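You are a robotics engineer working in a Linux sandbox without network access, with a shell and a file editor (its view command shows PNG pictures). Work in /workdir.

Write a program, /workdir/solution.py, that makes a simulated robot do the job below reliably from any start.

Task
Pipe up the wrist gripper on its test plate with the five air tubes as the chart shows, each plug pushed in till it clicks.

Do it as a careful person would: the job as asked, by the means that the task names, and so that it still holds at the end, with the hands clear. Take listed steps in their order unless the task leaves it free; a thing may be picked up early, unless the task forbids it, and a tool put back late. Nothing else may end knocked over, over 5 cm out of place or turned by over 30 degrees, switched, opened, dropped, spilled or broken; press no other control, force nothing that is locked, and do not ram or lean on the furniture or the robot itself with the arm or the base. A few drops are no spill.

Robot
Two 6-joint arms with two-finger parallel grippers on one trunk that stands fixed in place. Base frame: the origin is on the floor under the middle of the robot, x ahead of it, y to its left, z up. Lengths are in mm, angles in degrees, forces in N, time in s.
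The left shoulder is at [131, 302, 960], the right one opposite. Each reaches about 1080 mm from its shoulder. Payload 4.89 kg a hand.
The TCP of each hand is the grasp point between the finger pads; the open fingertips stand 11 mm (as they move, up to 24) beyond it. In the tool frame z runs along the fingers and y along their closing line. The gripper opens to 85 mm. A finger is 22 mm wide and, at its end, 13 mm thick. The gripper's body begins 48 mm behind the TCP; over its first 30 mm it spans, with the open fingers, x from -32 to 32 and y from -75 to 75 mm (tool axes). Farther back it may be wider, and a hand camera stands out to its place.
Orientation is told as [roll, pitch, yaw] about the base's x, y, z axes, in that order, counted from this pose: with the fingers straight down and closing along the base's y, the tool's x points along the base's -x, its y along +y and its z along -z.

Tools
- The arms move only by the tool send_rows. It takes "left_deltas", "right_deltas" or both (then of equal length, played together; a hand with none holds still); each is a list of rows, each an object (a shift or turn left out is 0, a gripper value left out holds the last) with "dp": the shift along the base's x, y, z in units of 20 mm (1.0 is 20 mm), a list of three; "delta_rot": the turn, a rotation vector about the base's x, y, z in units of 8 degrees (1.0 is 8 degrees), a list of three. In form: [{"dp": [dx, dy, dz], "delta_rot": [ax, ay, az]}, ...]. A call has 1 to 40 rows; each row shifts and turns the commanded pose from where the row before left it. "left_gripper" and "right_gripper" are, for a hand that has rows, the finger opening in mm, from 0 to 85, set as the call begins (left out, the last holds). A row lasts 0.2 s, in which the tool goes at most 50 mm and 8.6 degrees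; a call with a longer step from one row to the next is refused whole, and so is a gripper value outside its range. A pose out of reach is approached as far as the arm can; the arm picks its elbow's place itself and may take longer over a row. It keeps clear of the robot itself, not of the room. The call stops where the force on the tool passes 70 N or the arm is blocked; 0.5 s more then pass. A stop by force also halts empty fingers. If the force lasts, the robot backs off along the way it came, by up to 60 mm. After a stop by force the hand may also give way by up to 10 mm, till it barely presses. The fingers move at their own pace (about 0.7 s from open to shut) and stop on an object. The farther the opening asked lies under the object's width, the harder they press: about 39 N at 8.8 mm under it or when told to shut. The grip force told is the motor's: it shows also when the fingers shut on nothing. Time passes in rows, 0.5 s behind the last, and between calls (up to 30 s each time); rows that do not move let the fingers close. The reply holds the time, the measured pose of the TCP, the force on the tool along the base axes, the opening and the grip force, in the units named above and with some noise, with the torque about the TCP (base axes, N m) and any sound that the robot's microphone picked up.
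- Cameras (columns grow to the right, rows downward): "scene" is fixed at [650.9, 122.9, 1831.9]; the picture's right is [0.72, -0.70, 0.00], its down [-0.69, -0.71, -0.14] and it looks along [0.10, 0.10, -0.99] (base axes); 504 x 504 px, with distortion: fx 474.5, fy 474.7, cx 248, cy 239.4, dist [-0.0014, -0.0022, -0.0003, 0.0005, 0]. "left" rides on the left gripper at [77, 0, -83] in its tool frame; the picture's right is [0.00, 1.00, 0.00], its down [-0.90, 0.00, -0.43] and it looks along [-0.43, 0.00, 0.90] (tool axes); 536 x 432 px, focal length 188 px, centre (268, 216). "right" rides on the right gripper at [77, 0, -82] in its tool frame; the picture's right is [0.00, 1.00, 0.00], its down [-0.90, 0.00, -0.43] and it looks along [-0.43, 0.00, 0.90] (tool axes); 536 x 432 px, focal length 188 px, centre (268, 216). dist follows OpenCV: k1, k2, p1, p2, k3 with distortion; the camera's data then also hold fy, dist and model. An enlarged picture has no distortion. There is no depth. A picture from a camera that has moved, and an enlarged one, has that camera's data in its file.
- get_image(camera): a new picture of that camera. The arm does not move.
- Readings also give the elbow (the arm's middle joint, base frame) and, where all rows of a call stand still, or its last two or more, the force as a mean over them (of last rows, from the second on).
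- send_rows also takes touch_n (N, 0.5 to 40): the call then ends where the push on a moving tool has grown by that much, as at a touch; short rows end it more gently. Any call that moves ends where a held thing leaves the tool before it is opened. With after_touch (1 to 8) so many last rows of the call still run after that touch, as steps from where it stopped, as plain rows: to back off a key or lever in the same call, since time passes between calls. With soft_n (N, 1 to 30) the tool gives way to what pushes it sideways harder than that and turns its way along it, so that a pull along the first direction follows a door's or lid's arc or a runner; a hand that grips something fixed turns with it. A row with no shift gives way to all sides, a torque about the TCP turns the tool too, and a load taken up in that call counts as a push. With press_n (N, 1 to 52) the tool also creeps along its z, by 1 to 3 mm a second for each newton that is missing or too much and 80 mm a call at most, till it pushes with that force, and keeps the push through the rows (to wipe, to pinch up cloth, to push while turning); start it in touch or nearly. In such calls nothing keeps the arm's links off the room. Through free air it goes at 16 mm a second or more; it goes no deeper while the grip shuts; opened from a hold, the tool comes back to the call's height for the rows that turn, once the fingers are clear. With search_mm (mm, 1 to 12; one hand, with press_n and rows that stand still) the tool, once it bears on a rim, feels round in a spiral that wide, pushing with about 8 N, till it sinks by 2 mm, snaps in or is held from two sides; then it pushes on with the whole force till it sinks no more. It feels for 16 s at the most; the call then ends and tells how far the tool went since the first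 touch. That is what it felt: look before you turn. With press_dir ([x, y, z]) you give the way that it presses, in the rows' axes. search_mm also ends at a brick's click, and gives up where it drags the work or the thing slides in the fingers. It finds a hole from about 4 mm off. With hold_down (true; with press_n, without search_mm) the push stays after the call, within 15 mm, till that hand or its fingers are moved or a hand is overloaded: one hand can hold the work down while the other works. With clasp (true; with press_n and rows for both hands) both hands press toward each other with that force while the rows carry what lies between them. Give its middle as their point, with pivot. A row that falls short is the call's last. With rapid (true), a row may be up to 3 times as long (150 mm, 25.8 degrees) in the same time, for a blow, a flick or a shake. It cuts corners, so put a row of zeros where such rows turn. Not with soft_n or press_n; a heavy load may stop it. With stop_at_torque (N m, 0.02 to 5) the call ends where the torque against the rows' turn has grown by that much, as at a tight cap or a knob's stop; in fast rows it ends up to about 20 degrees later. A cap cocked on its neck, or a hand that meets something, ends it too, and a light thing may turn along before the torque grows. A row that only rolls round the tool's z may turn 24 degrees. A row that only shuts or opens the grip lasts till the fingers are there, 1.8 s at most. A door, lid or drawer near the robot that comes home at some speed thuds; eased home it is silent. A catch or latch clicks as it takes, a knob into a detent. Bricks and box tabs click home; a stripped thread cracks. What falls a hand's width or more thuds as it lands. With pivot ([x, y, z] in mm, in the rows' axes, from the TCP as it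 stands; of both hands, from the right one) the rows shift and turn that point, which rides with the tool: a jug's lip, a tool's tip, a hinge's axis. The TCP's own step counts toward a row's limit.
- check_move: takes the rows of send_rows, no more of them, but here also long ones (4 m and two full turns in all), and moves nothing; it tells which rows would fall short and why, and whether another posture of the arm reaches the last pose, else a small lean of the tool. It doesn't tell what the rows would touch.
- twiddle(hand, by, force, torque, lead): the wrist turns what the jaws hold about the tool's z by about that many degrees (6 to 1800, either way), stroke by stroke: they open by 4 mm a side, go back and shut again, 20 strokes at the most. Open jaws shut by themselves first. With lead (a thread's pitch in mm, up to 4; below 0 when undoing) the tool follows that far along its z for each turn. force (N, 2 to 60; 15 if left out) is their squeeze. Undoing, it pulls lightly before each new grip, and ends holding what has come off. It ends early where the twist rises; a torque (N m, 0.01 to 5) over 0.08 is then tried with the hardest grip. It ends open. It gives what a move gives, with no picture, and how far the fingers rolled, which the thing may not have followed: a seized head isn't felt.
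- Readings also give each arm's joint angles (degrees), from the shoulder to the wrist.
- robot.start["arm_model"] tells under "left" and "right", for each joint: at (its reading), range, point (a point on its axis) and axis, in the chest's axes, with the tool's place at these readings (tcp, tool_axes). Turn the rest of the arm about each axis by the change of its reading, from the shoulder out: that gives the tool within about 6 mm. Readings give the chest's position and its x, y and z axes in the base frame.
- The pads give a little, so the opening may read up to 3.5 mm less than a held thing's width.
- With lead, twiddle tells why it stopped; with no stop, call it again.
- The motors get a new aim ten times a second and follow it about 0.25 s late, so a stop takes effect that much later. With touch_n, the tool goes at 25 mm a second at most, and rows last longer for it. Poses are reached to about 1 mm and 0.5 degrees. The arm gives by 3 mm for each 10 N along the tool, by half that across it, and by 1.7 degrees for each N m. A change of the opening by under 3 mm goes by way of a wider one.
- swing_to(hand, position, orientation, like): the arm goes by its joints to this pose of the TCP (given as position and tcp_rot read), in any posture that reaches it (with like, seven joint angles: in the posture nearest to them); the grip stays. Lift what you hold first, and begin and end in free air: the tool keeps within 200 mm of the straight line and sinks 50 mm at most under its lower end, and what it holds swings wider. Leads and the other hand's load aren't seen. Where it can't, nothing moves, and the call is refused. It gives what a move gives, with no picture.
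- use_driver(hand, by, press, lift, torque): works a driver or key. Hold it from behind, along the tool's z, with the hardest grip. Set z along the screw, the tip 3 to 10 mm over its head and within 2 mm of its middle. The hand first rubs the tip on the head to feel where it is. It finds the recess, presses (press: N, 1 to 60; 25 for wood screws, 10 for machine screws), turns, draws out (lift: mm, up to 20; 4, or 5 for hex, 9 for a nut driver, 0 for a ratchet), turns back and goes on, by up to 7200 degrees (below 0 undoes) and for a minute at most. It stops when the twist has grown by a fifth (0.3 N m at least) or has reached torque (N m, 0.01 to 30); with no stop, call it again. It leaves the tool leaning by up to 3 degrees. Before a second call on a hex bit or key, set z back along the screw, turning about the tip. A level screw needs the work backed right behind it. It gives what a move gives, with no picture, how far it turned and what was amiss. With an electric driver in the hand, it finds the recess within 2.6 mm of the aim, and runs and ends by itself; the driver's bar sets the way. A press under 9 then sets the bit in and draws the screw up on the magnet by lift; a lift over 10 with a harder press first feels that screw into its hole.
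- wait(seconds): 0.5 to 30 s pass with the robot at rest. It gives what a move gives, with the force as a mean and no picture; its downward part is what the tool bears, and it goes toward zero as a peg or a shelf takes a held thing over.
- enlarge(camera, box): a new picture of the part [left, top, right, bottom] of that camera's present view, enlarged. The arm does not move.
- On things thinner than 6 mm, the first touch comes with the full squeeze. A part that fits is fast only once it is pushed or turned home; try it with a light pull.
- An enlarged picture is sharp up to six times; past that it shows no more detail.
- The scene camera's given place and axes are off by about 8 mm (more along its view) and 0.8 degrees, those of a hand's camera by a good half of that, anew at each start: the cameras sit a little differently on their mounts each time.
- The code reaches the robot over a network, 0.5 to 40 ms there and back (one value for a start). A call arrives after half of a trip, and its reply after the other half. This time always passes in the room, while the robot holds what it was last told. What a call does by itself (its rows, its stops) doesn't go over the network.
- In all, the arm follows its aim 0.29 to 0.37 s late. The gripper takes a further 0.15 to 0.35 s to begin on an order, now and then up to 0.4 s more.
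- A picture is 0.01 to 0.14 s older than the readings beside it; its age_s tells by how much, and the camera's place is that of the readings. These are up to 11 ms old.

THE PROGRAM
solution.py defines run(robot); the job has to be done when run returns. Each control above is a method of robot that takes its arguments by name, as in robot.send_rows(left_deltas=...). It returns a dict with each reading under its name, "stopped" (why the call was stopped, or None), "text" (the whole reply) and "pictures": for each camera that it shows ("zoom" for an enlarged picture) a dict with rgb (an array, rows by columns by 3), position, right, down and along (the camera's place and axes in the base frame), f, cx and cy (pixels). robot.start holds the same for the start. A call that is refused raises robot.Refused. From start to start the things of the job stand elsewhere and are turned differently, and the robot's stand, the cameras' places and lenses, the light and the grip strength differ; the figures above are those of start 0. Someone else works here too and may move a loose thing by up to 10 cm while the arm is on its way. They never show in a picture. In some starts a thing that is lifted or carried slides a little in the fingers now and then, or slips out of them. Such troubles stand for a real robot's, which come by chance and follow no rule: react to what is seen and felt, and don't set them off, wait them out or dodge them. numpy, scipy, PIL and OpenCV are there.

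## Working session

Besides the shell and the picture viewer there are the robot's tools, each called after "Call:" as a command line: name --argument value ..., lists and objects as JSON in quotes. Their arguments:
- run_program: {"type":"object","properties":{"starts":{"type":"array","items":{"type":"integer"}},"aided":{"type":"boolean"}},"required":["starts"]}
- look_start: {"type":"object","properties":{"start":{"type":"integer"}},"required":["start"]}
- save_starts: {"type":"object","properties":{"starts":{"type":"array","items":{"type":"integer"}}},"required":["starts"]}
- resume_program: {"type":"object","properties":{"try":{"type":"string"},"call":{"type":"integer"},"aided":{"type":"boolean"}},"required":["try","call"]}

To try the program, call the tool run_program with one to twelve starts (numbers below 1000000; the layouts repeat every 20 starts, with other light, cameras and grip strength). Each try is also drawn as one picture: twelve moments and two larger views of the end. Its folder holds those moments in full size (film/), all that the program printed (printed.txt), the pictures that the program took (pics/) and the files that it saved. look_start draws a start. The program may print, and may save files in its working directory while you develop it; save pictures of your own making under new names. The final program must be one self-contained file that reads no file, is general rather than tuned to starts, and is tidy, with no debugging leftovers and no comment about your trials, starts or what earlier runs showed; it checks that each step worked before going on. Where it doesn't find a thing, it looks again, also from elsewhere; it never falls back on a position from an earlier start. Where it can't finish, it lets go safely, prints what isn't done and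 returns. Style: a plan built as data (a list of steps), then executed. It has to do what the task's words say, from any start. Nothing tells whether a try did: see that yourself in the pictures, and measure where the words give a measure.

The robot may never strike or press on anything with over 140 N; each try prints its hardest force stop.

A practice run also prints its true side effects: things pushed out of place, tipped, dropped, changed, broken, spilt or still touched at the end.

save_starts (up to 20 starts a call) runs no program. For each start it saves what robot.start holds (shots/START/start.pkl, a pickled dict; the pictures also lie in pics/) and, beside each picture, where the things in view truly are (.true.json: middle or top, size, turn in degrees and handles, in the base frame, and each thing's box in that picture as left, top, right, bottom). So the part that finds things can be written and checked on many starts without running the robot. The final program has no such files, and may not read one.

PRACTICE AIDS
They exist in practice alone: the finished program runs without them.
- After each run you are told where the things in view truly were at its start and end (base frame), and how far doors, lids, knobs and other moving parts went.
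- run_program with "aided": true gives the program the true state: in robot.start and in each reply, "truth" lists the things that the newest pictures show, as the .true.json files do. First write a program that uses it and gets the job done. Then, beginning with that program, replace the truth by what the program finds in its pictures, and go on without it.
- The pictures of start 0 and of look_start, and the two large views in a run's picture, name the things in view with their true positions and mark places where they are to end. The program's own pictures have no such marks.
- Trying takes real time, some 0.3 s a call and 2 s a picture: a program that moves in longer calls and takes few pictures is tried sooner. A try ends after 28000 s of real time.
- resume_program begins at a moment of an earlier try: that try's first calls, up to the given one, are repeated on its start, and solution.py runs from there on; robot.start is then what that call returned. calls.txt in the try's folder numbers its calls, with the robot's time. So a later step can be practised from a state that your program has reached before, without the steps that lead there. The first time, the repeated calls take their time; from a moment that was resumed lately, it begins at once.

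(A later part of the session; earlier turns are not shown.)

```bash
cd /workdir; cat -n src/e_job.py | sed -n 1,345p
```

```text
     1	# Camera poses for the surveys: heading, tilt, spin about the line of sight, distance.
     2	SURVEYS = {
     3	    'left': [(0, 35, 0, 330), (0, 40, 60, 260), (30, 40, 0, 240), (0, 58, 0, 260), (-30, 40, 0, 240),
     4	             (0, 40, -60, 260), (0, 45, 0, 230), (0, 20, 0, 160), (0, 15, 0, 260)],
     5	    'right': [(10, 45, 0, 300), (35, 40, 0, 250), (20, 45, 50, 290), (20, 58, 0, 250), (20, 45, -50, 290)],
     6	}
     7	# Places from which the left camera overlooks the bench; the first two show all of it.
     8	LOOKOUTS = np.array([(-135, 260, 320), (-135, -190, 320), (-110, 380, 360), (-170, -280, 380), (-190, 10, 330)], float)
     9	
    10	FINGERTIP, FINGER_HALF_WIDTH = 23.6, 11.0
    11	OPENING, TUBE_OPENING = 20.0, 12.0
    12	LOW, HIGH = 0.8, 4.7  # the fingertips' clearance over a free bench, and over one on which tubes lie
    13	LEANS = (0, 5, 10, 15)  # how far the hand may lean forward against a plug that it takes
    14	LOOK_HEIGHT = 85.0
    15	SHED_HEIGHT = 230.0  # no loop of tube that clings to a finger can follow it so high
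    16	STAND_OFF = 8.0
    17	OVERDRIVE = 8.0  # so far beyond a stop the hand is sent, to push on it with some 25 N
    18	
    19	
    20	def box_points(low, high):
    21	    return grid(*[np.linspace(a, b, int((b - a) / 9) + 2) for a, b in zip(low, high)]).reshape(-1, 3)
    22	
    23	
    24	def hand_bulk(opening):
    25	    """Points that fill the hand, in tool axes: fingers, knuckles, links, body, connector and camera."""
    26	    finger, knuckle, link = opening / 2 + np.array([13, 33, 63])
    27	    return np.concatenate([box_points(*box) for box in (
    28	        ((-11, -finger, -13), (11, finger, FINGERTIP)), ((-13, -knuckle, -36), (13, knuckle, -13)),
    29	        ((-14, -link, -95), (14, link, -36)), ((-38, -40, -160), (38, 40, -50)), ((-57, -25, -120), (-35, 25, -85)),
    30	        ((62, -22, -117), (97, 22, -84)))])
    31	
    32	
    33	HANDS = {opening: hand_bulk(opening) for opening in (OPENING, TUBE_OPENING)}
    34	
    35	
    36	@dataclass
    37	class Sighting:
    38	    score: float
    39	    plugs: list
    40	    view: View
    41	
    42	
    43	@dataclass
    44	class Grasp:
    45	    arm: Arm
    46	    position: np.ndarray
    47	    axes: np.ndarray
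    48	    lean: float
    49	    slack: float  # how much higher the fingers would still take hold
    50	
    51	
    52	@dataclass
    53	class Pull:
    54	    """A way to move a tube's loose end: pinch the tube at point, take it to goal and turn it by twist."""
    55	    cost: float
    56	    colour: str
    57	    point: np.ndarray
    58	    yaw: float
    59	    goal: np.ndarray
    60	    twist: float
    61	    plug: Plug  # where its plug should then lie
    62	
    63	
    64	def count_near(point, others, distance):
    65	    return sum(np.linalg.norm((point - other)[:2]) < distance for other in others)
    66	
    67	
    68	def other_colours(colour):
    69	    return [other for other in COLOURS if other != colour]
    70	
    71	
    72	class Job:
    73	    def __init__(self, robot):
    74	        self.robot, self.frame = robot, Frame()
    75	        self.left, self.right = (Arm(robot, name, self.frame) for name in ('left', 'right'))
    76	        self.arms = [self.left]  # those whose cameras are calibrated
    77	        self.entered = {}  # port: the colour of the plug that sticks in it
    78	        self.clicked = set()
    79	        self.last_seen = {}  # colour: place
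    80	        self.pinched = []  # places at which tubes have been pulled
    81	        self.mouth = np.zeros(3)  # of the present step's port
    82	        self.leans = LEANS  # those with which the hand reaches it
    83	        self.random = np.random.default_rng(0)
    84	
    85	    # Getting one's bearings
    86	
    87	    def wide_pictures(self):
    88	        """One picture of the bench after another, first from the scene camera and then from the left hand."""
    89	        yield self.robot.start['pictures']['scene']
    90	        self.left.park()
    91	        yield self.robot.get_image(camera='scene')['pictures']['scene']
    92	        for side in (150, 0, 300, -150):
    93	            self.left.travel(*self.frame.from_base(self.left.chest + (720, side, 190), DOWN), rest=2)
    94	            yield self.robot.get_image(camera='left')['pictures']['left']
    95	
    96	    def locate_rig(self):
    97	        self.right.park()
    98	        for picture in self.wide_pictures():
    99	            try:
   100	                self.frame.origin, self.frame.axes = spot_rig(picture)
   101	                self.left.mount = np.zeros(6)
   102	                return survey(self.left, SURVEYS['left'], rig_too=True)
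   103	            except Trouble as trouble:
   104	                print(f'Looking for the rig: {trouble}.')
   105	        raise Trouble('the rig was not found')
   106	
   107	    def calibrate_right(self):
   108	        self.left.park()
   109	        try:
   110	            survey(self.right, SURVEYS['right'], rig_too=False)
   111	            self.arms.append(self.right)
   112	        except Trouble as trouble:
   113	            print(f'Going on with one hand: {trouble}.')
   114	        self.right.park()
   115	
   116	    def ports_of(self, colour):
   117	        return [port for port, other in self.entered.items() if other == colour]
   118	
   119	    def loose_ends(self, colour):
   120	        return 2 - len(self.ports_of(colour))
   121	
   122	    def plugged_boxes(self, colour=None):
   123	        return [(PORTS[port] - (32, 7, 7), PORTS[port] + (0, 7, 7))
   124	                for port in (self.ports_of(colour) if colour else self.entered)]
   125	
   126	    def is_clear(self, position, axes, opening=OPENING):
   127	        return not within(position + HANDS[opening] @ axes.T, [*RIG.values(), *BEYOND, *self.plugged_boxes()], 3.0).any()
   128	
   129	    # Finding plugs
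   130	
   131	    def overlook(self, lookout, middle=None):
   132	        axes = attitude(tilt=8)
   133	        self.left.travel(lookout - axes @ Arm.CAMERA_PLACE, axes, rest=1, grip=85)
   134	        return self.left.look(np.array([lookout[0] + 120, lookout[1] if middle is None else middle, BENCH]), 1.5)
   135	
   136	    def loose_plugs(self, view, colour):
   137	        fingers = [(view.position + (70, low, -110), view.position + (110, low + 45, -20)) for low in (-80, 35)]
   138	        screens = [*RIG.values(), *BEYOND, *self.plugged_boxes(colour), *fingers]
   139	        plugs = spot_plugs([view], colour, (0, view.position[1]), (240, 330), [BENCH + RADIUS], screens)
   140	        return [plug for plug in plugs if len(trace_tube(view, colour, plug.at(-31), plug.yaw + 180)) > 4]
   141	
   142	    def sight(self, colour, lookout, phantoms):
   143	        """The likeliest loose plugs of a colour, as seen from a lookout. Each phantom counts against its place."""
   144	        view = self.overlook(lookout)
   145	        ranks = [(plug.score - 0.2 * count_near(plug.front, phantoms, 15), plug)
   146	                 for plug in self.loose_plugs(view, colour)]
   147	        ranks = sorted((rank for rank in ranks if rank[0] > 0.5), key=lambda rank: -rank[0])
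   148	        return Sighting(ranks[0][0] if ranks else 0, [plug for _, plug in ranks[:self.loose_ends(colour)]], view)
   149	
   150	    def search(self, colour, phantoms):
   151	        """Overlooks the bench from one place after another until a tube shows, and then from right above it."""
   152	        side, best = self.last_seen.get(colour, LOOKOUTS[0])[1], Sighting(-1, [], None)
   153	        for count, lookout in enumerate([*sorted(LOOKOUTS[:2], key=lambda place: abs(place[1] - side)), *LOOKOUTS[2:]]):
   154	            best = max(best, self.sight(colour, lookout, phantoms), key=lambda sighting: sighting.score)
   155	            if best.score > (0.5 if count else 0.9):
   156	                self.last_seen[colour] = best.plugs[0].front
   157	                above = np.clip(best.plugs[0].at(-100), LOOKOUTS[1], LOOKOUTS[0])
   158	                if abs(above[1] - best.view.position[1]) > 150:
   159	                    return max(self.sight(colour, above, phantoms), best, key=lambda sighting: sighting.score > 0)
   160	                break
   161	        return best
   162	
   163	    def close_views(self, plug, axes):
   164	        """Two views of a plug from close above it, the second from where the hand goes down."""
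   165	        arm, above = self.left, plug.at(HOLD) + (0, 0, LOOK_HEIGHT + 18)
   166	        aside = sorted((above + 100 * side * axes[:, 1] + (0, 0, 25) for side in (1, -1)),
   167	                       key=lambda place: abs(abs(place[1]) - 250))
   168	        aside = [place for place in aside if self.is_clear(place, axes) and arm.reaches(place, axes)]
   169	        arm.travel(aside[0] if aside else above + axes @ (70, 0, -30), axes, rest=1, grip=OPENING)
   170	        first = arm.look(plug.at(HOLD), 2.5)
   171	        arm.move(above, rest=1)
   172	        return [first, arm.look(plug.at(HOLD), 2.5)]
   173	
   174	    def measure(self, views, plug, colour):
   175	        """The exact pose of the plug that was spotted, or None if there is none."""
   176	        heights = BENCH + RADIUS + np.arange(0, 43, 6)
   177	        guesses = spot_plugs(views, colour, plug.at(HOLD)[:2], (55, 55), heights, self.plugged_boxes(colour))
   178	        for guess in sorted(guesses, key=lambda guess: np.linalg.norm(guess.front - plug.front)):
   179	            fitted, match = fit_plug(guess, views, colour)
   180	            sighted = views[-1].onto(fitted.at(HOLD), BENCH + RADIUS)
   181	            if (match > 0.5 and np.linalg.norm(sighted - plug.at(HOLD)) < 45 and abs(fitted.pitch) < 35
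   182	                    and 2 < fitted.at(HOLD)[2] - BENCH < 60):
   183	                if fitted.at(HOLD)[2] < BENCH + RADIUS + 1 and abs(fitted.pitch) < 8:
   184	                    return Plug(sighted - HOLD * heading(fitted.yaw), fitted.yaw)
   185	                return fitted
   186	        return None
   187	
   188	    # Taking hold
   189	
   190	    def barrel_grasp(self, plug, clearance=LOW):
   191	        """The most upright way for the left hand to take a plug by its barrel, or None."""
   192	        for lean in self.leans:
   193	            tilt = np.radians(plug.pitch + lean)
   194	            axes = attitude(plug.yaw, plug.pitch + lean)
   195	            room = max(plug.at(HOLD)[2] - BENCH, RADIUS) - clearance - FINGER_HALF_WIDTH * abs(np.sin(tilt))
   196	            depth = min(room / np.cos(tilt), 6.1)  # how far the fingertips reach past the plug's axis
   197	            position = plug.at(HOLD) + (depth - FINGERTIP) * axes[:, 2]
   198	            if depth > 0.5 and self.is_clear(position, axes) and self.left.reaches(position + LOOK_HEIGHT * Z, axes):
   199	                return Grasp(self.left, position, axes, lean, depth - 1.3)
   200	        return None
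   201	
   202	    def tube_grasp(self, arm, point, yaw):
   203	        """A way to pinch a tube, or None."""
   204	        for lean, depth in ((0, 26), (0, 10), (7, 10)):
   205	            axes = attitude(wrap(yaw, 180), lean)
   206	            height = max(BENCH + 0.5 + 0.12 * lean, point[2] - depth)
   207	            position = np.r_[point[:2], height] - FINGERTIP * axes[:, 2]
   208	            if self.is_clear(position, axes, TUBE_OPENING) and arm.reaches(position + LOOK_HEIGHT * Z, axes):
   209	                return Grasp(arm, position, axes, lean, point[2] - height)
   210	        return None
   211	
   212	    def take(self, grasp, opening, widths):
   213	        """Goes down by feel, shuts the fingers, and checks by their gap that they hold the right thing."""
   214	        arm, hover = grasp.arm, grasp.position + 18 * Z
   215	        arm.move(hover + 30 * Z, grasp.axes, grip=opening)
   216	        arm.move(hover, step=15, rest=1)
   217	        arm.settle_at(hover, 1.0)
   218	        arm.nudge(-16.5 * Z, step=5, rest=2, touch_n=8)
   219	        for _ in range(4):
   220	            error = grasp.position - arm.pose[0]
   221	            if arm.force[2] > 4 or abs(error[2]) < 0.4:
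   222	                break
   223	            arm.nudge(np.clip(error, -2, 2), rest=2)
   224	        if arm.pose[0][2] - grasp.position[2] > max(grasp.slack, 0.6):
   225	            raise Trouble('the fingers met something on the way down')
   226	        if arm.force[2] > 4:
   227	            arm.nudge((0.3 * arm.force[2] + 0.4) * Z)
   228	        if not widths[0] < arm.grip(0) < widths[1]:
   229	            raise Trouble(f'the fingers shut to {arm.width} mm')
   230	
   231	    @staticmethod
   232	    def let_go(arm, opening=OPENING, height=CLEAR_HEIGHT):
   233	        if arm.width < opening - 2:
   234	            arm.grip(opening)
   235	        if arm.aim[0][2] < height:
   236	            arm.move([*arm.aim[0][:2], height], step=25)
   237	
   238	    def pick(self, spotted, colour):
   239	        """Takes a plug by its barrel and gives its pose, or None if a closer look shows no plug there."""
   240	        views = self.close_views(spotted, self.barrel_grasp(spotted).axes)
   241	        plug = self.measure(views, spotted, colour)
   242	        if plug:
   243	            crowding = clutter(views, plug.at(HOLD), plug.yaw, (-12, 13), (10, 28), np.min)
   244	            grasp = (crowding > 0.025 and self.barrel_grasp(plug, HIGH)) or self.barrel_grasp(plug)
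   245	            if not grasp or crowding > 0.28:
   246	                raise Trouble('the hand does not get at the plug')
   247	            self.take(grasp, OPENING, (11, 15.4))
   248	        return plug
   249	
   250	    # Freeing plugs that can't be taken where they lie
   251	
   252	    def free_course(self, colour, plugs, view):
   253	        """The course of a tube from the tip of a loose plug on, as far as it is free to move, or None."""
   254	        ports, length = self.ports_of(colour), int(TUBE_LENGTHS[colour] / PACE)
   255	        legs = [trace_tube(view, colour, plug.at(-31), plug.yaw + 180) for plug in plugs if plug.score > 0.8]
   256	        if ports and not legs:  # the loose end doesn't show, so the tube is followed from its port
   257	            course = trace_tube(view, colour, PORTS[ports[0]] - 40 * X, 180.0)
   258	            legs = [course[-3::-1]] if len(course) > 0.75 * length else []
   259	        if ports or len(legs) == 2:  # each leg ends at the bend, unless it has to make up for the other one
   260	            legs = [leg[:max(length // 2 - 1, 0 if ports else length - 5 - len(other))] for leg, other in zip(legs, legs[::-1])]
   261	        legs = [np.r_[leg[0] + np.arange(PLUG_POINTS, 0, -1)[:, None] * (leg[0] - leg[2]) / 2, leg] for leg in legs]
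   262	        return np.concatenate([leg[::way] for leg, way in zip(legs, (1, -1))]) if legs else None
   263	
   264	    def covering_tubes(self, colour, course, view):
   265	        """The free courses of the loose tubes that lie on top of this one. Lifting it would take them along."""
   266	        exposed = course[3:PLUG_POINTS + 17] if self.ports_of(colour) else course[3:-3]
   267	        gaps = interruptions(view, colour, exposed)
   268	        if len(exposed) < PLUG_POINTS + 14:  # it was lost from sight early
   269	            gaps = np.r_[gaps, course[-1:]]
   270	        others = [other for other in other_colours(colour)
   271	                  if self.loose_ends(other) and (room_map(view, [other])(gaps) < 7).any()]
   272	        return {other: theirs for other, theirs in self.courses_of(others, view).items() if cdist(theirs, gaps).min() < 30}
   273	
   274	    def courses_of(self, colours, view):
   275	        """The free courses of those of these tubes that show clearly, by colour."""
   276	        courses = {}
   277	        for colour in colours:
   278	            plugs = [plug for plug in self.loose_plugs(view, colour) if plug.score > 0.8][:self.loose_ends(colour)]
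   279	            if plugs and plugs[0].score > 0.9:
   280	                self.last_seen[colour] = plugs[0].front
   281	                courses[colour] = self.free_course(colour, plugs, view)
   282	        return courses
   283	
   284	    def pulls(self, colour, course, views, waiting):
   285	        """Draws ways to take a tube to a free place, and rates them. One that is waiting is to stay well aside."""
   286	        def nearness(points, margin):
   287	            return ramp(room(points), margin, 0).mean(-1)
   288	
   289	        def sweeping(starts, ends):
   290	            tracks = np.linspace(starts, ends, 14, axis=1)
   291	            return np.linalg.norm(ends - starts, axis=-1) * (
   292	                3 * nearness(tracks, 16) + 8 * ramp(hanging(tracks), 20, 0).mean(-1)
   293	                + 2 * within(tracks, obstacles, 8).mean(-1))
   294	
   295	        yaws, room = bearing(np.gradient(course, axis=0)), room_map(views[0], other_colours(colour))
   296	        hanging = room_map(views[0], [other for other in other_colours(colour) if self.ports_of(other)])
   297	        anchors, obstacles = [PORTS[port] - 30 * X for port in self.ports_of(colour)], [RIG['plate'], *self.plugged_boxes()]
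   298	        crowding = np.full(len(course), np.inf)
   299	        for i in range(PLUG_POINTS + 1, len(course) - (1 if anchors else PLUG_POINTS + 1), 2):
   300	            if any(self.tube_grasp(arm, course[i], yaws[i]) for arm in self.arms):
   301	                share = clutter(views, course[i], yaws[i], (-14, 15), (6, 21), np.mean)
   302	                crowding[i] = 1500 * share + 200 * ramp(share, 0.01, 0.05) + 150 * count_near(course[i], self.pinched, 20)
   303	        indices = self.random.integers(len(course), size=20000)
   304	        ways, distances, twists = self.random.uniform((-180, 30, -50), (180, 220, 50), (len(indices), 3)).T
   305	        goals = course[indices] + distances[:, None] * heading(ways)
   306	        pushed = (heading(ways) @ course.T).max(1) - (heading(ways) * course[indices]).sum(1)
   307	        costs = crowding[indices] + sweeping(course[indices], goals) + 0.8 * np.maximum(pushed - 50, 0)
   308	        costs[~within(goals, [WORK_AREA])] = np.inf
   309	        for anchor in anchors:
   310	            leash = 0.9 * (TUBE_LENGTHS[colour] - PACE * (indices - PLUG_POINTS))
   311	            costs[np.linalg.norm(goals - anchor, axis=1) > leash] = np.inf
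   312	        chosen = np.argsort(costs + self.random.uniform(0, 150, len(costs)))[:min(900, np.isfinite(costs).sum())]
   313	        if not len(chosen):
   314	            return []
   315	        indices, goals, twists = indices[chosen], goals[chosen], twists[chosen]
   316	        after = after_pulls(course, anchors, indices, goals - course[indices], twists)
   317	        barrel, before = after[:, 1], np.broadcast_to(course[[2, -2]], (len(after), 2, 3))
   318	        costs = (costs[chosen] + 0.1 * distances[chosen] + 0.3 * np.abs(twists) + sweeping(before[:, 0], barrel)
   319	                 + 600 * nearness(after, 30) + 250 * nearness(after[:, :4], 45) + 120 * ramp(room(after).min(-1), 20, 8)
   320	                 + 30 * within(after, obstacles + BEYOND, 8).sum(-1) + 120 * within(barrel, obstacles, 45)
   321	                 + 2 * np.maximum(-270 - after[..., 0].min(-1), 0) + 0.3 * np.abs(barrel[:, 0] + 20)
   322	                 + waiting * (300 * ramp(np.abs(after[..., 1]), 260, 160).mean(-1)
   323	                              + 40 * within(after, [LANE], 25).sum(-1)))
   324	        if not anchors:  # the two legs have to stay apart, and can't pass through each other
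   325	            gaps = np.linalg.norm(after[:, :6, None] - after[:, None, -7:], axis=-1)
   326	            crossed = np.cross(after[:, 0] - after[:, 2], after[:, -2] - barrel)[:, 2] * wrap(np.diff(yaws)).sum() > 0
   327	            costs += (sweeping(before[:, 1], after[:, -1]) + 8 * np.maximum(42 - gaps[:, 1].min(-1), 0)
   328	                      + 10 * np.maximum(15 - gaps.min((1, 2)), 0) + 300 * crossed)
   329	        return [Pull(cost, colour, course[i], yaws[i], goal, twist, Plug(points[0], bearing(points[0] - points[2])))
   330	                for cost, i, goal, twist, points in zip(costs, indices, goals, twists, after)
   331	                if within(points[0], [HANDY_AREA])]
   332	
   333	    def choose_pull(self, pulls, wanted):
   334	        """The first of the pulls that a hand can make, and its grasp."""
   335	        for pull in pulls:
   336	            if pull.colour == wanted and not self.barrel_grasp(pull.plug):
   337	                continue
   338	            grasps = [grasp for arm in self.arms for grasp in [self.tube_grasp(arm, pull.point, pull.yaw)] if grasp]
   339	            for grasp in sorted(grasps, key=lambda grasp: grasp.lean):
   340	                way = [(grasp.position + 15 * Z + share * (pull.goal - pull.point),
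   341	                        turn(0, 0, share * pull.twist) @ grasp.axes) for share in (0.25, 0.5, 0.75, 1)]
   342	                if (all(self.is_clear(*pose, TUBE_OPENING) for pose in way)
   343	                        and grasp.arm.reaches(pull.goal + CLEAR_HEIGHT * Z, way[-1][1])):
   344	                    return pull, grasp
   345	        return None, None
```

```bash
cd /workdir; cat -n src/e_job.py | sed -n 345,665p
```

```text
   345	        return None, None
   346	
   347	    def drag(self, wanted, courses, view, surcharge=lambda pull: 0):
   348	        """Pinches one of these tubes and pulls it to a free place. Tells whether it found a way."""
   349	        middle = np.concatenate(list(courses.values()))[:, 1].mean()
   350	        views = [view, self.overlook(view.position - np.copysign(130, view.position[1]) * Y, middle)]
   351	        pulls = [pull for colour, course in courses.items()
   352	                 for pull in self.pulls(colour, raise_course(course, views, colour), views, colour != wanted)]
   353	        pull, grasp = self.choose_pull(sorted(pulls, key=lambda pull: pull.cost + surcharge(pull)), wanted)
   354	        if not pull:
   355	            return False
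   356	        self.pinched.append(pull.point)
   357	        arm, axes = grasp.arm, turn(0, 0, pull.twist) @ grasp.axes
   358	        if arm is self.right:
   359	            self.left.park()
   360	        try:
   361	            arm.travel(grasp.position + LOOK_HEIGHT * Z, grasp.axes, rest=1, grip=TUBE_OPENING)
   362	            found = fit_tube(arm.look(pull.point, 2.5), pull.colour, pull.point, pull.yaw)
   363	            grasp = found and self.tube_grasp(arm, *found)
   364	            if not grasp:
   365	                raise Trouble('the tube is no longer there')
   366	            self.take(grasp, TUBE_OPENING, (0.8, 5.5))
   367	            arm.nudge(15 * Z)
   368	            start = arm.aim[0]
   369	            if arm.move(np.r_[pull.goal[:2], start[2]], axes, step=15, touch_n=10):
   370	                arm.nudge(-11 * Z, step=10, touch_n=5)
   371	            else:  # the tube has come taut
   372	                arm.nudge(0.3 * (start - arm.aim[0]), step=15)
   373	            self.last_seen[pull.colour] = pull.plug.front
   374	        finally:
   375	            self.let_go(arm, TUBE_OPENING, SHED_HEIGHT if self.entered else CLEAR_HEIGHT)
   376	            if arm is self.right:
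   377	                arm.park()
   378	        return True
   379	
   380	    def clear_lane(self, wanted, view):
   381	        """Pulls a tube aside that would be buried under those that go in before it. Tells whether it did."""
   382	        courses = self.courses_of([other for other in other_colours(wanted) if not self.ports_of(other)], view)
   383	        courses = {colour: course for colour, course in courses.items()
   384	                   if len(course) > 20 and within(course[[2, -2]], [LANE]).any()}
   385	        return bool(courses) and self.drag(wanted, courses, view)
   386	
   387	    def make_room(self, wanted):
   388	        for _ in range(3):
   389	            try:
   390	                if not self.clear_lane(wanted, self.overlook(LOOKOUTS[1], LOOKOUTS[1][1] + 40)):
   391	                    return
   392	            except Trouble as trouble:
   393	                print(f'Clearing the bench in front of the rig: {trouble}.')
   394	
   395	    def inner_first(self, plugs):
   396	        """Of a tube's two loose plugs the one next to the port is to go in first: the other then trails outside."""
   397	        if len(plugs) == 2:
   398	            first, second = (plug.front for plug in plugs)
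   399	            if ((second - first) @ plugs[0].axes[:, 1]) * ((first + second) / 2 - self.mouth)[1] < 0:
   400	                return plugs[::-1]
   401	        return plugs
   402	
   403	    def takeable(self, plugs, tried, choosy):
   404	        """Those of a tube's loose plugs that the hand should get at where they lie."""
   405	        if choosy and len(plugs) == 2:
   406	            plugs = plugs[:1] if np.linalg.norm(plugs[0].at(HOLD) - plugs[1].at(HOLD)) > 25 else []
   407	        return [plug for plug in plugs if self.barrel_grasp(plug) and not count_near(plug.front, tried, 20)]
   408	
   409	    def untangle(self, colour, plugs, view, stuck, choosy):
   410	        """Makes a pull if a tube is stuck where it lies, or if another one covers it. Tells whether it did."""
   411	        def surcharge(pull):  # it is best to lift the upper tube off, close to the crossing
   412	            if pull.colour == colour:
   413	                return 0 if stuck else 150
   414	            crossing = course[cdist(course, covering[pull.colour]).min(1).argmin()]
   415	            return 1.5 * max(np.linalg.norm(pull.point - crossing) - 60, 0)
   416	
   417	        course = self.free_course(colour, plugs, view)
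   418	        if course is None:
   419	            return False
   420	        covering = self.covering_tubes(colour, course, view) if choosy else {}
   421	        return bool(covering or stuck) and self.drag(colour, {colour: course, **covering}, view, surcharge)
   422	
   423	    def fetch(self, colour):
   424	        """Ends with a plug of this colour in the left hand, and gives its pose as it was taken."""
   425	        tried, phantoms = [], []  # places at which no plug could be taken, and at which there was none
   426	        for attempt in range(14):
   427	            sighting, choosy = self.search(colour, phantoms), attempt < 5
   428	            plugs = self.inner_first(sighting.plugs)
   429	            options = self.takeable(plugs, tried, choosy)
   430	            try:
   431	                if attempt < 3 and self.clear_lane(colour, sighting.view):
   432	                    tried = []
   433	                elif self.untangle(colour, options or plugs, sighting.view, not options, choosy):
   434	                    tried = []
   435	                elif options:
   436	                    tried.append(options[0].front)
   437	                    plug = self.pick(options[0], colour)
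   438	                    if plug:
   439	                        return plug
   440	                    phantoms.append(options[0].front)
   441	                elif plugs:
   442	                    tried, phantoms = [], phantoms + [plug.front for plug in plugs]
   443	                else:
   444	                    break
   445	            except Trouble as trouble:
   446	                print(f'Taking the {colour} tube: {trouble}.')
   447	                self.let_go(self.left)
   448	        raise Trouble(f'no {colour} plug could be taken')
   449	
   450	    # Plugging in
   451	
   452	    def carry(self, position, axes=None, step=25, **options):
   453	        arrived = self.left.move(position, axes, step=step, **options)
   454	        if self.left.width < 10:
   455	            raise Trouble('the plug slipped out of the fingers')
   456	        if not arrived:
   457	            raise Trouble('the hand was stopped on its way')
   458	
   459	    @staticmethod
   460	    def hand_pose(held, tip):
   461	        """The hand's pose that lays a held plug level along the ports, its stem's tip at a point."""
   462	        return tip - turn(0, held.pitch, 0) @ held.at(STEM_LENGTH), attitude(tilt=-held.pitch)
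   463	
   464	    def cruising_height(self, port):
   465	        """The height at which the hand takes a plug over the tubes that are in, to a port."""
   466	        return max(PORTS[other][2] for other in (port, *self.entered)) + 43
   467	
   468	    def bring(self, held, port):
   469	        """Carries a plug to the front of a port. It comes in from the side, so that the other end lags behind."""
   470	        position, axes = self.hand_pose(held, PORTS[port] - STAND_OFF * X)
   471	        here, height = self.left.pose[0], self.cruising_height(port)
   472	        corner = np.array([position[0] - 12, here[1], height])
   473	        self.carry((*here[:2], max(height, here[2] + 45)), step=15)
   474	        if self.left.reaches(corner + 20 * X, axes):
   475	            self.carry(corner, axes)
   476	        self.carry((corner[0], position[1], height), axes)
   477	        self.carry(position + 25 * Z, step=15)
   478	        self.carry(position, step=5, touch_n=12)
   479	
   480	    def hold_view(self, held):
   481	        """A close view of the plug between the fingers, in the hand's axes: forward, left, up."""
   482	        arm = self.left
   483	        view = arm.look(arm.pose[0] + arm.pose[1] @ DOWN @ held.at(-6), 6)
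   484	        view.position, view.axes = arm.camera(np.zeros(3), DOWN)
   485	        return view
   486	
   487	    @staticmethod
   488	    def check_hold(view, held, colour):
   489	        """Measures how the plug sits between the fingers now."""
   490	        fitted, match = fit_held(held, view, colour)
   491	        if match < 0.5 or not -24 < fitted.pitch < 14:
   492	            raise Trouble('the plug has slid too far in the fingers')
   493	        shift = (fitted.at(STEM_LENGTH) - held.at(STEM_LENGTH)) * (1, 0, 1)
   494	        sight = unit((held.at(STEM_LENGTH) - view.position) * (1, 0, 1))
   495	        across = shift - (shift @ sight) * sight  # one view tells little about depth
   496	        if np.linalg.norm(across) < 1.2 and np.linalg.norm(shift) < 4 and abs(fitted.pitch - held.pitch) < 3.5:
   497	            return Plug(held.front + across, 0.0, held.pitch)
   498	        return Plug(fitted.front * (1, 0, 1), 0.0, fitted.pitch)
   499	
   500	    def line_up(self, held, colour, port):
   501	        """Holds the plug before a port, with no tube caught under its stem. Gives its pose between the fingers."""
   502	        ducked = False
   503	        for _ in range(4):
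   504	            view = self.hold_view(held)
   505	            held, before = self.check_hold(view, held, colour), held
   506	            position, axes = self.hand_pose(held, PORTS[port] - STAND_OFF * X)
   507	            if not self.left.reaches(position + (STAND_OFF + 25) * X, axes):
   508	                raise Trouble('the plug has turned too far in the fingers')
   509	            if not ducked and is_snagged(view, held, colour):  # backing off lets that tube spring up over the plug
   510	                for offset in ((-40, 0, 0), (-40, 0, -8), (0, 0, -8)):
   511	                    self.carry(position + offset, axes, step=8)
   512	                ducked = True
   513	            elif np.linalg.norm(held.at(STEM_LENGTH) - before.at(STEM_LENGTH)) < 3:
   514	                break
   515	            self.carry(position, axes, step=5)
   516	        return held
   517	
   518	    def enter(self, held, colour, port):
   519	        """Puts the plug's stem into a port. Gives the hand's place at which the stem entered."""
   520	        arm = self.left
   521	        for attempt in range(3):
   522	            held = self.line_up(held, colour, port)
   523	            position, axes = self.hand_pose(held, PORTS[port])
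   524	            self.carry(position - 4 * X, axes, step=5, rest=1)
   525	            arm.settle_at(position - 4 * X, (1.0, 0.4, 0.4))
   526	            self.carry(arm.aim[0] + 8 * X, step=2, rest=2)
   527	            if attempt and arm.force[0] < -9:
   528	                arm.nudge(-5 * X, step=2)
   529	                arm.nudge(0 * X, rest=4, press_n=4, press_dir=list(self.frame.axes[:, 0]), search_mm=5)
   530	                arm.move(arm.aim[0] + (arm.aim[1] - axes) @ DOWN @ held.at(STEM_LENGTH), axes, rest=2)
   531	            if (arm.pose[0] - position)[0] > 1.5 and arm.force[0] > -9:
   532	                return position
   533	            self.carry(arm.aim[0] + (position[0] - STAND_OFF - arm.aim[0][0]) * X, step=3)
   534	            self.carry(position - STAND_OFF * X, axes)
   535	        raise Trouble('the stem did not find the bore')
   536	
   537	    def push(self, port, depth):
   538	        """Pushes along the port till the hand is sent to depth, listens for the click, and lets go."""
   539	        arm, clicks = self.left, self.left.clicks
   540	        arm.nudge((depth - arm.pose[0][0]) * X, step=2, rest=2)
   541	        arm.nudge((0.15 * arm.force[0] - 0.5) * X, step=3)
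   542	        if arm.clicks > clicks:
   543	            self.clicked.add(port)
   544	        self.let_go(arm)
   545	
   546	    def lay_down(self, port, side):
   547	        """Lays what the left hand holds on the bench beside the rig."""
   548	        arm, axes = self.left, attitude(50 * side)
   549	        spot, height = np.array([-60, 200 * side, BENCH + FINGERTIP + 3]), self.cruising_height(port)
   550	        arm.move((arm.aim[0][0] - 5, arm.aim[0][1], max(height, arm.aim[0][2])), step=10)
   551	        arm.move((*spot[:2], height), axes, step=25)
   552	        arm.move(spot + 25 * Z, step=25)
   553	        arm.move(spot, step=5, touch_n=5)
   554	
   555	    def seat_gaps(self, ports):
   556	        """How far the barrels in these ports stand off their mouths; None for one that doesn't show."""
   557	        middle = np.mean([PORTS[port] for port in ports], 0) - 15 * X
   558	        views = []
   559	        for side in (1, -1):
   560	            self.left.travel(middle + (-10, 50 * side, 120), DOWN, rest=1, grip=85)
   561	            views.append(self.left.look(middle, 2.5 if len(ports) == 1 else 1.5))
   562	        gaps = {}
   563	        for port in ports:
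   564	            fits = [fit_plug(Plug(PORTS[port] - gap * X, 0.0), views, self.entered[port]) for gap in (0, 8)]
   565	            plug, match = max(fits, key=lambda fit: fit[1])
   566	            offset = PORTS[port] - plug.front
   567	            gaps[port] = offset[0] if match > 0.35 and np.linalg.norm(offset[1:]) < 4 else None
   568	        return gaps
   569	
   570	    def press_home(self, port):
   571	        """Pushes a plug that sticks in its port home by its tail, with the fingers nearly shut round the tube."""
   572	        arm, gap = self.left, self.seat_gaps([port])[port]
   573	        if gap is None or gap > STEM_LENGTH:
   574	            del self.entered[port]
   575	            raise Trouble('the plug is not in its port')
   576	        home = PORTS[port] + (-29.2 - FINGER_HALF_WIDTH, 0, 17.5)
   577	        start = home - (gap + 4) * X
   578	        arm.travel(start + 30 * Z, DOWN, grip=20)
   579	        arm.move(start, step=5, touch_n=10)
   580	        arm.settle_at(start, 0.7)
   581	        arm.grip(9)
   582	        self.push(port, home[0] + OVERDRIVE)
   583	        if port not in self.clicked:
   584	            gap = self.seat_gaps([port])[port]
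   585	            if gap is None or gap > 1.5:
   586	                raise Trouble('the plug did not click')
   587	            self.clicked.add(port)
   588	
   589	    def connect(self, colour, port):
   590	        if port not in self.entered:
   591	            self.mouth = PORTS[port]
   592	            self.leans = [lean for lean in LEANS if self.left.reaches(self.mouth + (13, 0, 18), attitude(tilt=lean))]
   593	            plug = self.fetch(colour)
   594	            position, axes = self.left.pose
   595	            forward, _, up = (axes @ DOWN).T @ plug.axes[:, 0]
   596	            held = Plug((axes @ DOWN).T @ (plug.front - position) * (1, 0, 1), 0.0, np.degrees(np.arctan2(up, forward)))
   597	            try:
   598	                self.bring(held, port)
   599	                position = self.enter(held, colour, port)
   600	            except Trouble:
   601	                if self.left.width > 1.5:
   602	                    self.lay_down(port, np.sign(plug.front[1]))
   603	                raise
   604	            self.entered[port] = colour
   605	            self.push(port, position[0] + STEM_LENGTH + OVERDRIVE)
   606	        if port not in self.clicked:
   607	            self.press_home(port)
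   608	
   609	    def inspect(self):
   610	        """Looks over all plugs, and strikes off those that are no longer home. Tubes may hide one that is."""
   611	        def is_off(gap):
   612	            return self.left.pops + self.right.pops > 0 if gap is None else gap > 3
   613	
   614	        for height in sorted({PORTS[port][2] for port in self.clicked}):
   615	            gaps = self.seat_gaps([port for port in PORTS if port in self.clicked and PORTS[port][2] == height])
   616	            for port, gap in gaps.items():
   617	                if is_off(gap) and is_off(self.seat_gaps([port])[port]):
   618	                    self.clicked.remove(port)
   619	
   620	    # The whole job
   621	
   622	    def open_steps(self, steps):
   623	        return [(colour, port) for colour, port in steps if port not in self.clicked]
   624	
   625	    def execute(self, steps):
   626	        """Does the steps in order; one that fails is tried again after the others."""
   627	        for _ in range(3):
   628	            failed = set()
   629	            for colour, port in self.open_steps(steps):
   630	                try:
   631	                    if colour not in failed:
   632	                        self.connect(colour, port)
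   633	                except (Trouble, self.robot.Refused) as trouble:
   634	                    print(f'The {colour} tube to {port}: {trouble}.')
   635	                    failed.add(colour)
   636	                    self.let_go(self.left)
   637	
   638	    def finish(self):
   639	        for arm in (self.right, self.left):
   640	            self.let_go(arm)
   641	            arm.park()
   642	
   643	
   644	def run(robot):
   645	    job, steps = Job(robot), [step for stage in PLAN for step in stage]
   646	    try:
   647	        job.locate_rig()
   648	        job.calibrate_right()
   649	        job.make_room(steps[0][0])
   650	        for stage in PLAN:
   651	            job.execute(stage)
   652	        job.inspect()
   653	        for _ in range(2):
   654	            if job.open_steps(steps):
   655	                job.execute(steps)
   656	                job.inspect()
   657	    except (Trouble, robot.Refused) as trouble:
   658	        print(f'Stopping: {trouble}.')
   659	    finally:
   660	        job.finish()
   661	    for colour, port in job.open_steps(steps):
   662	        print(f'Not done: the {colour} tube to {port}.')
```

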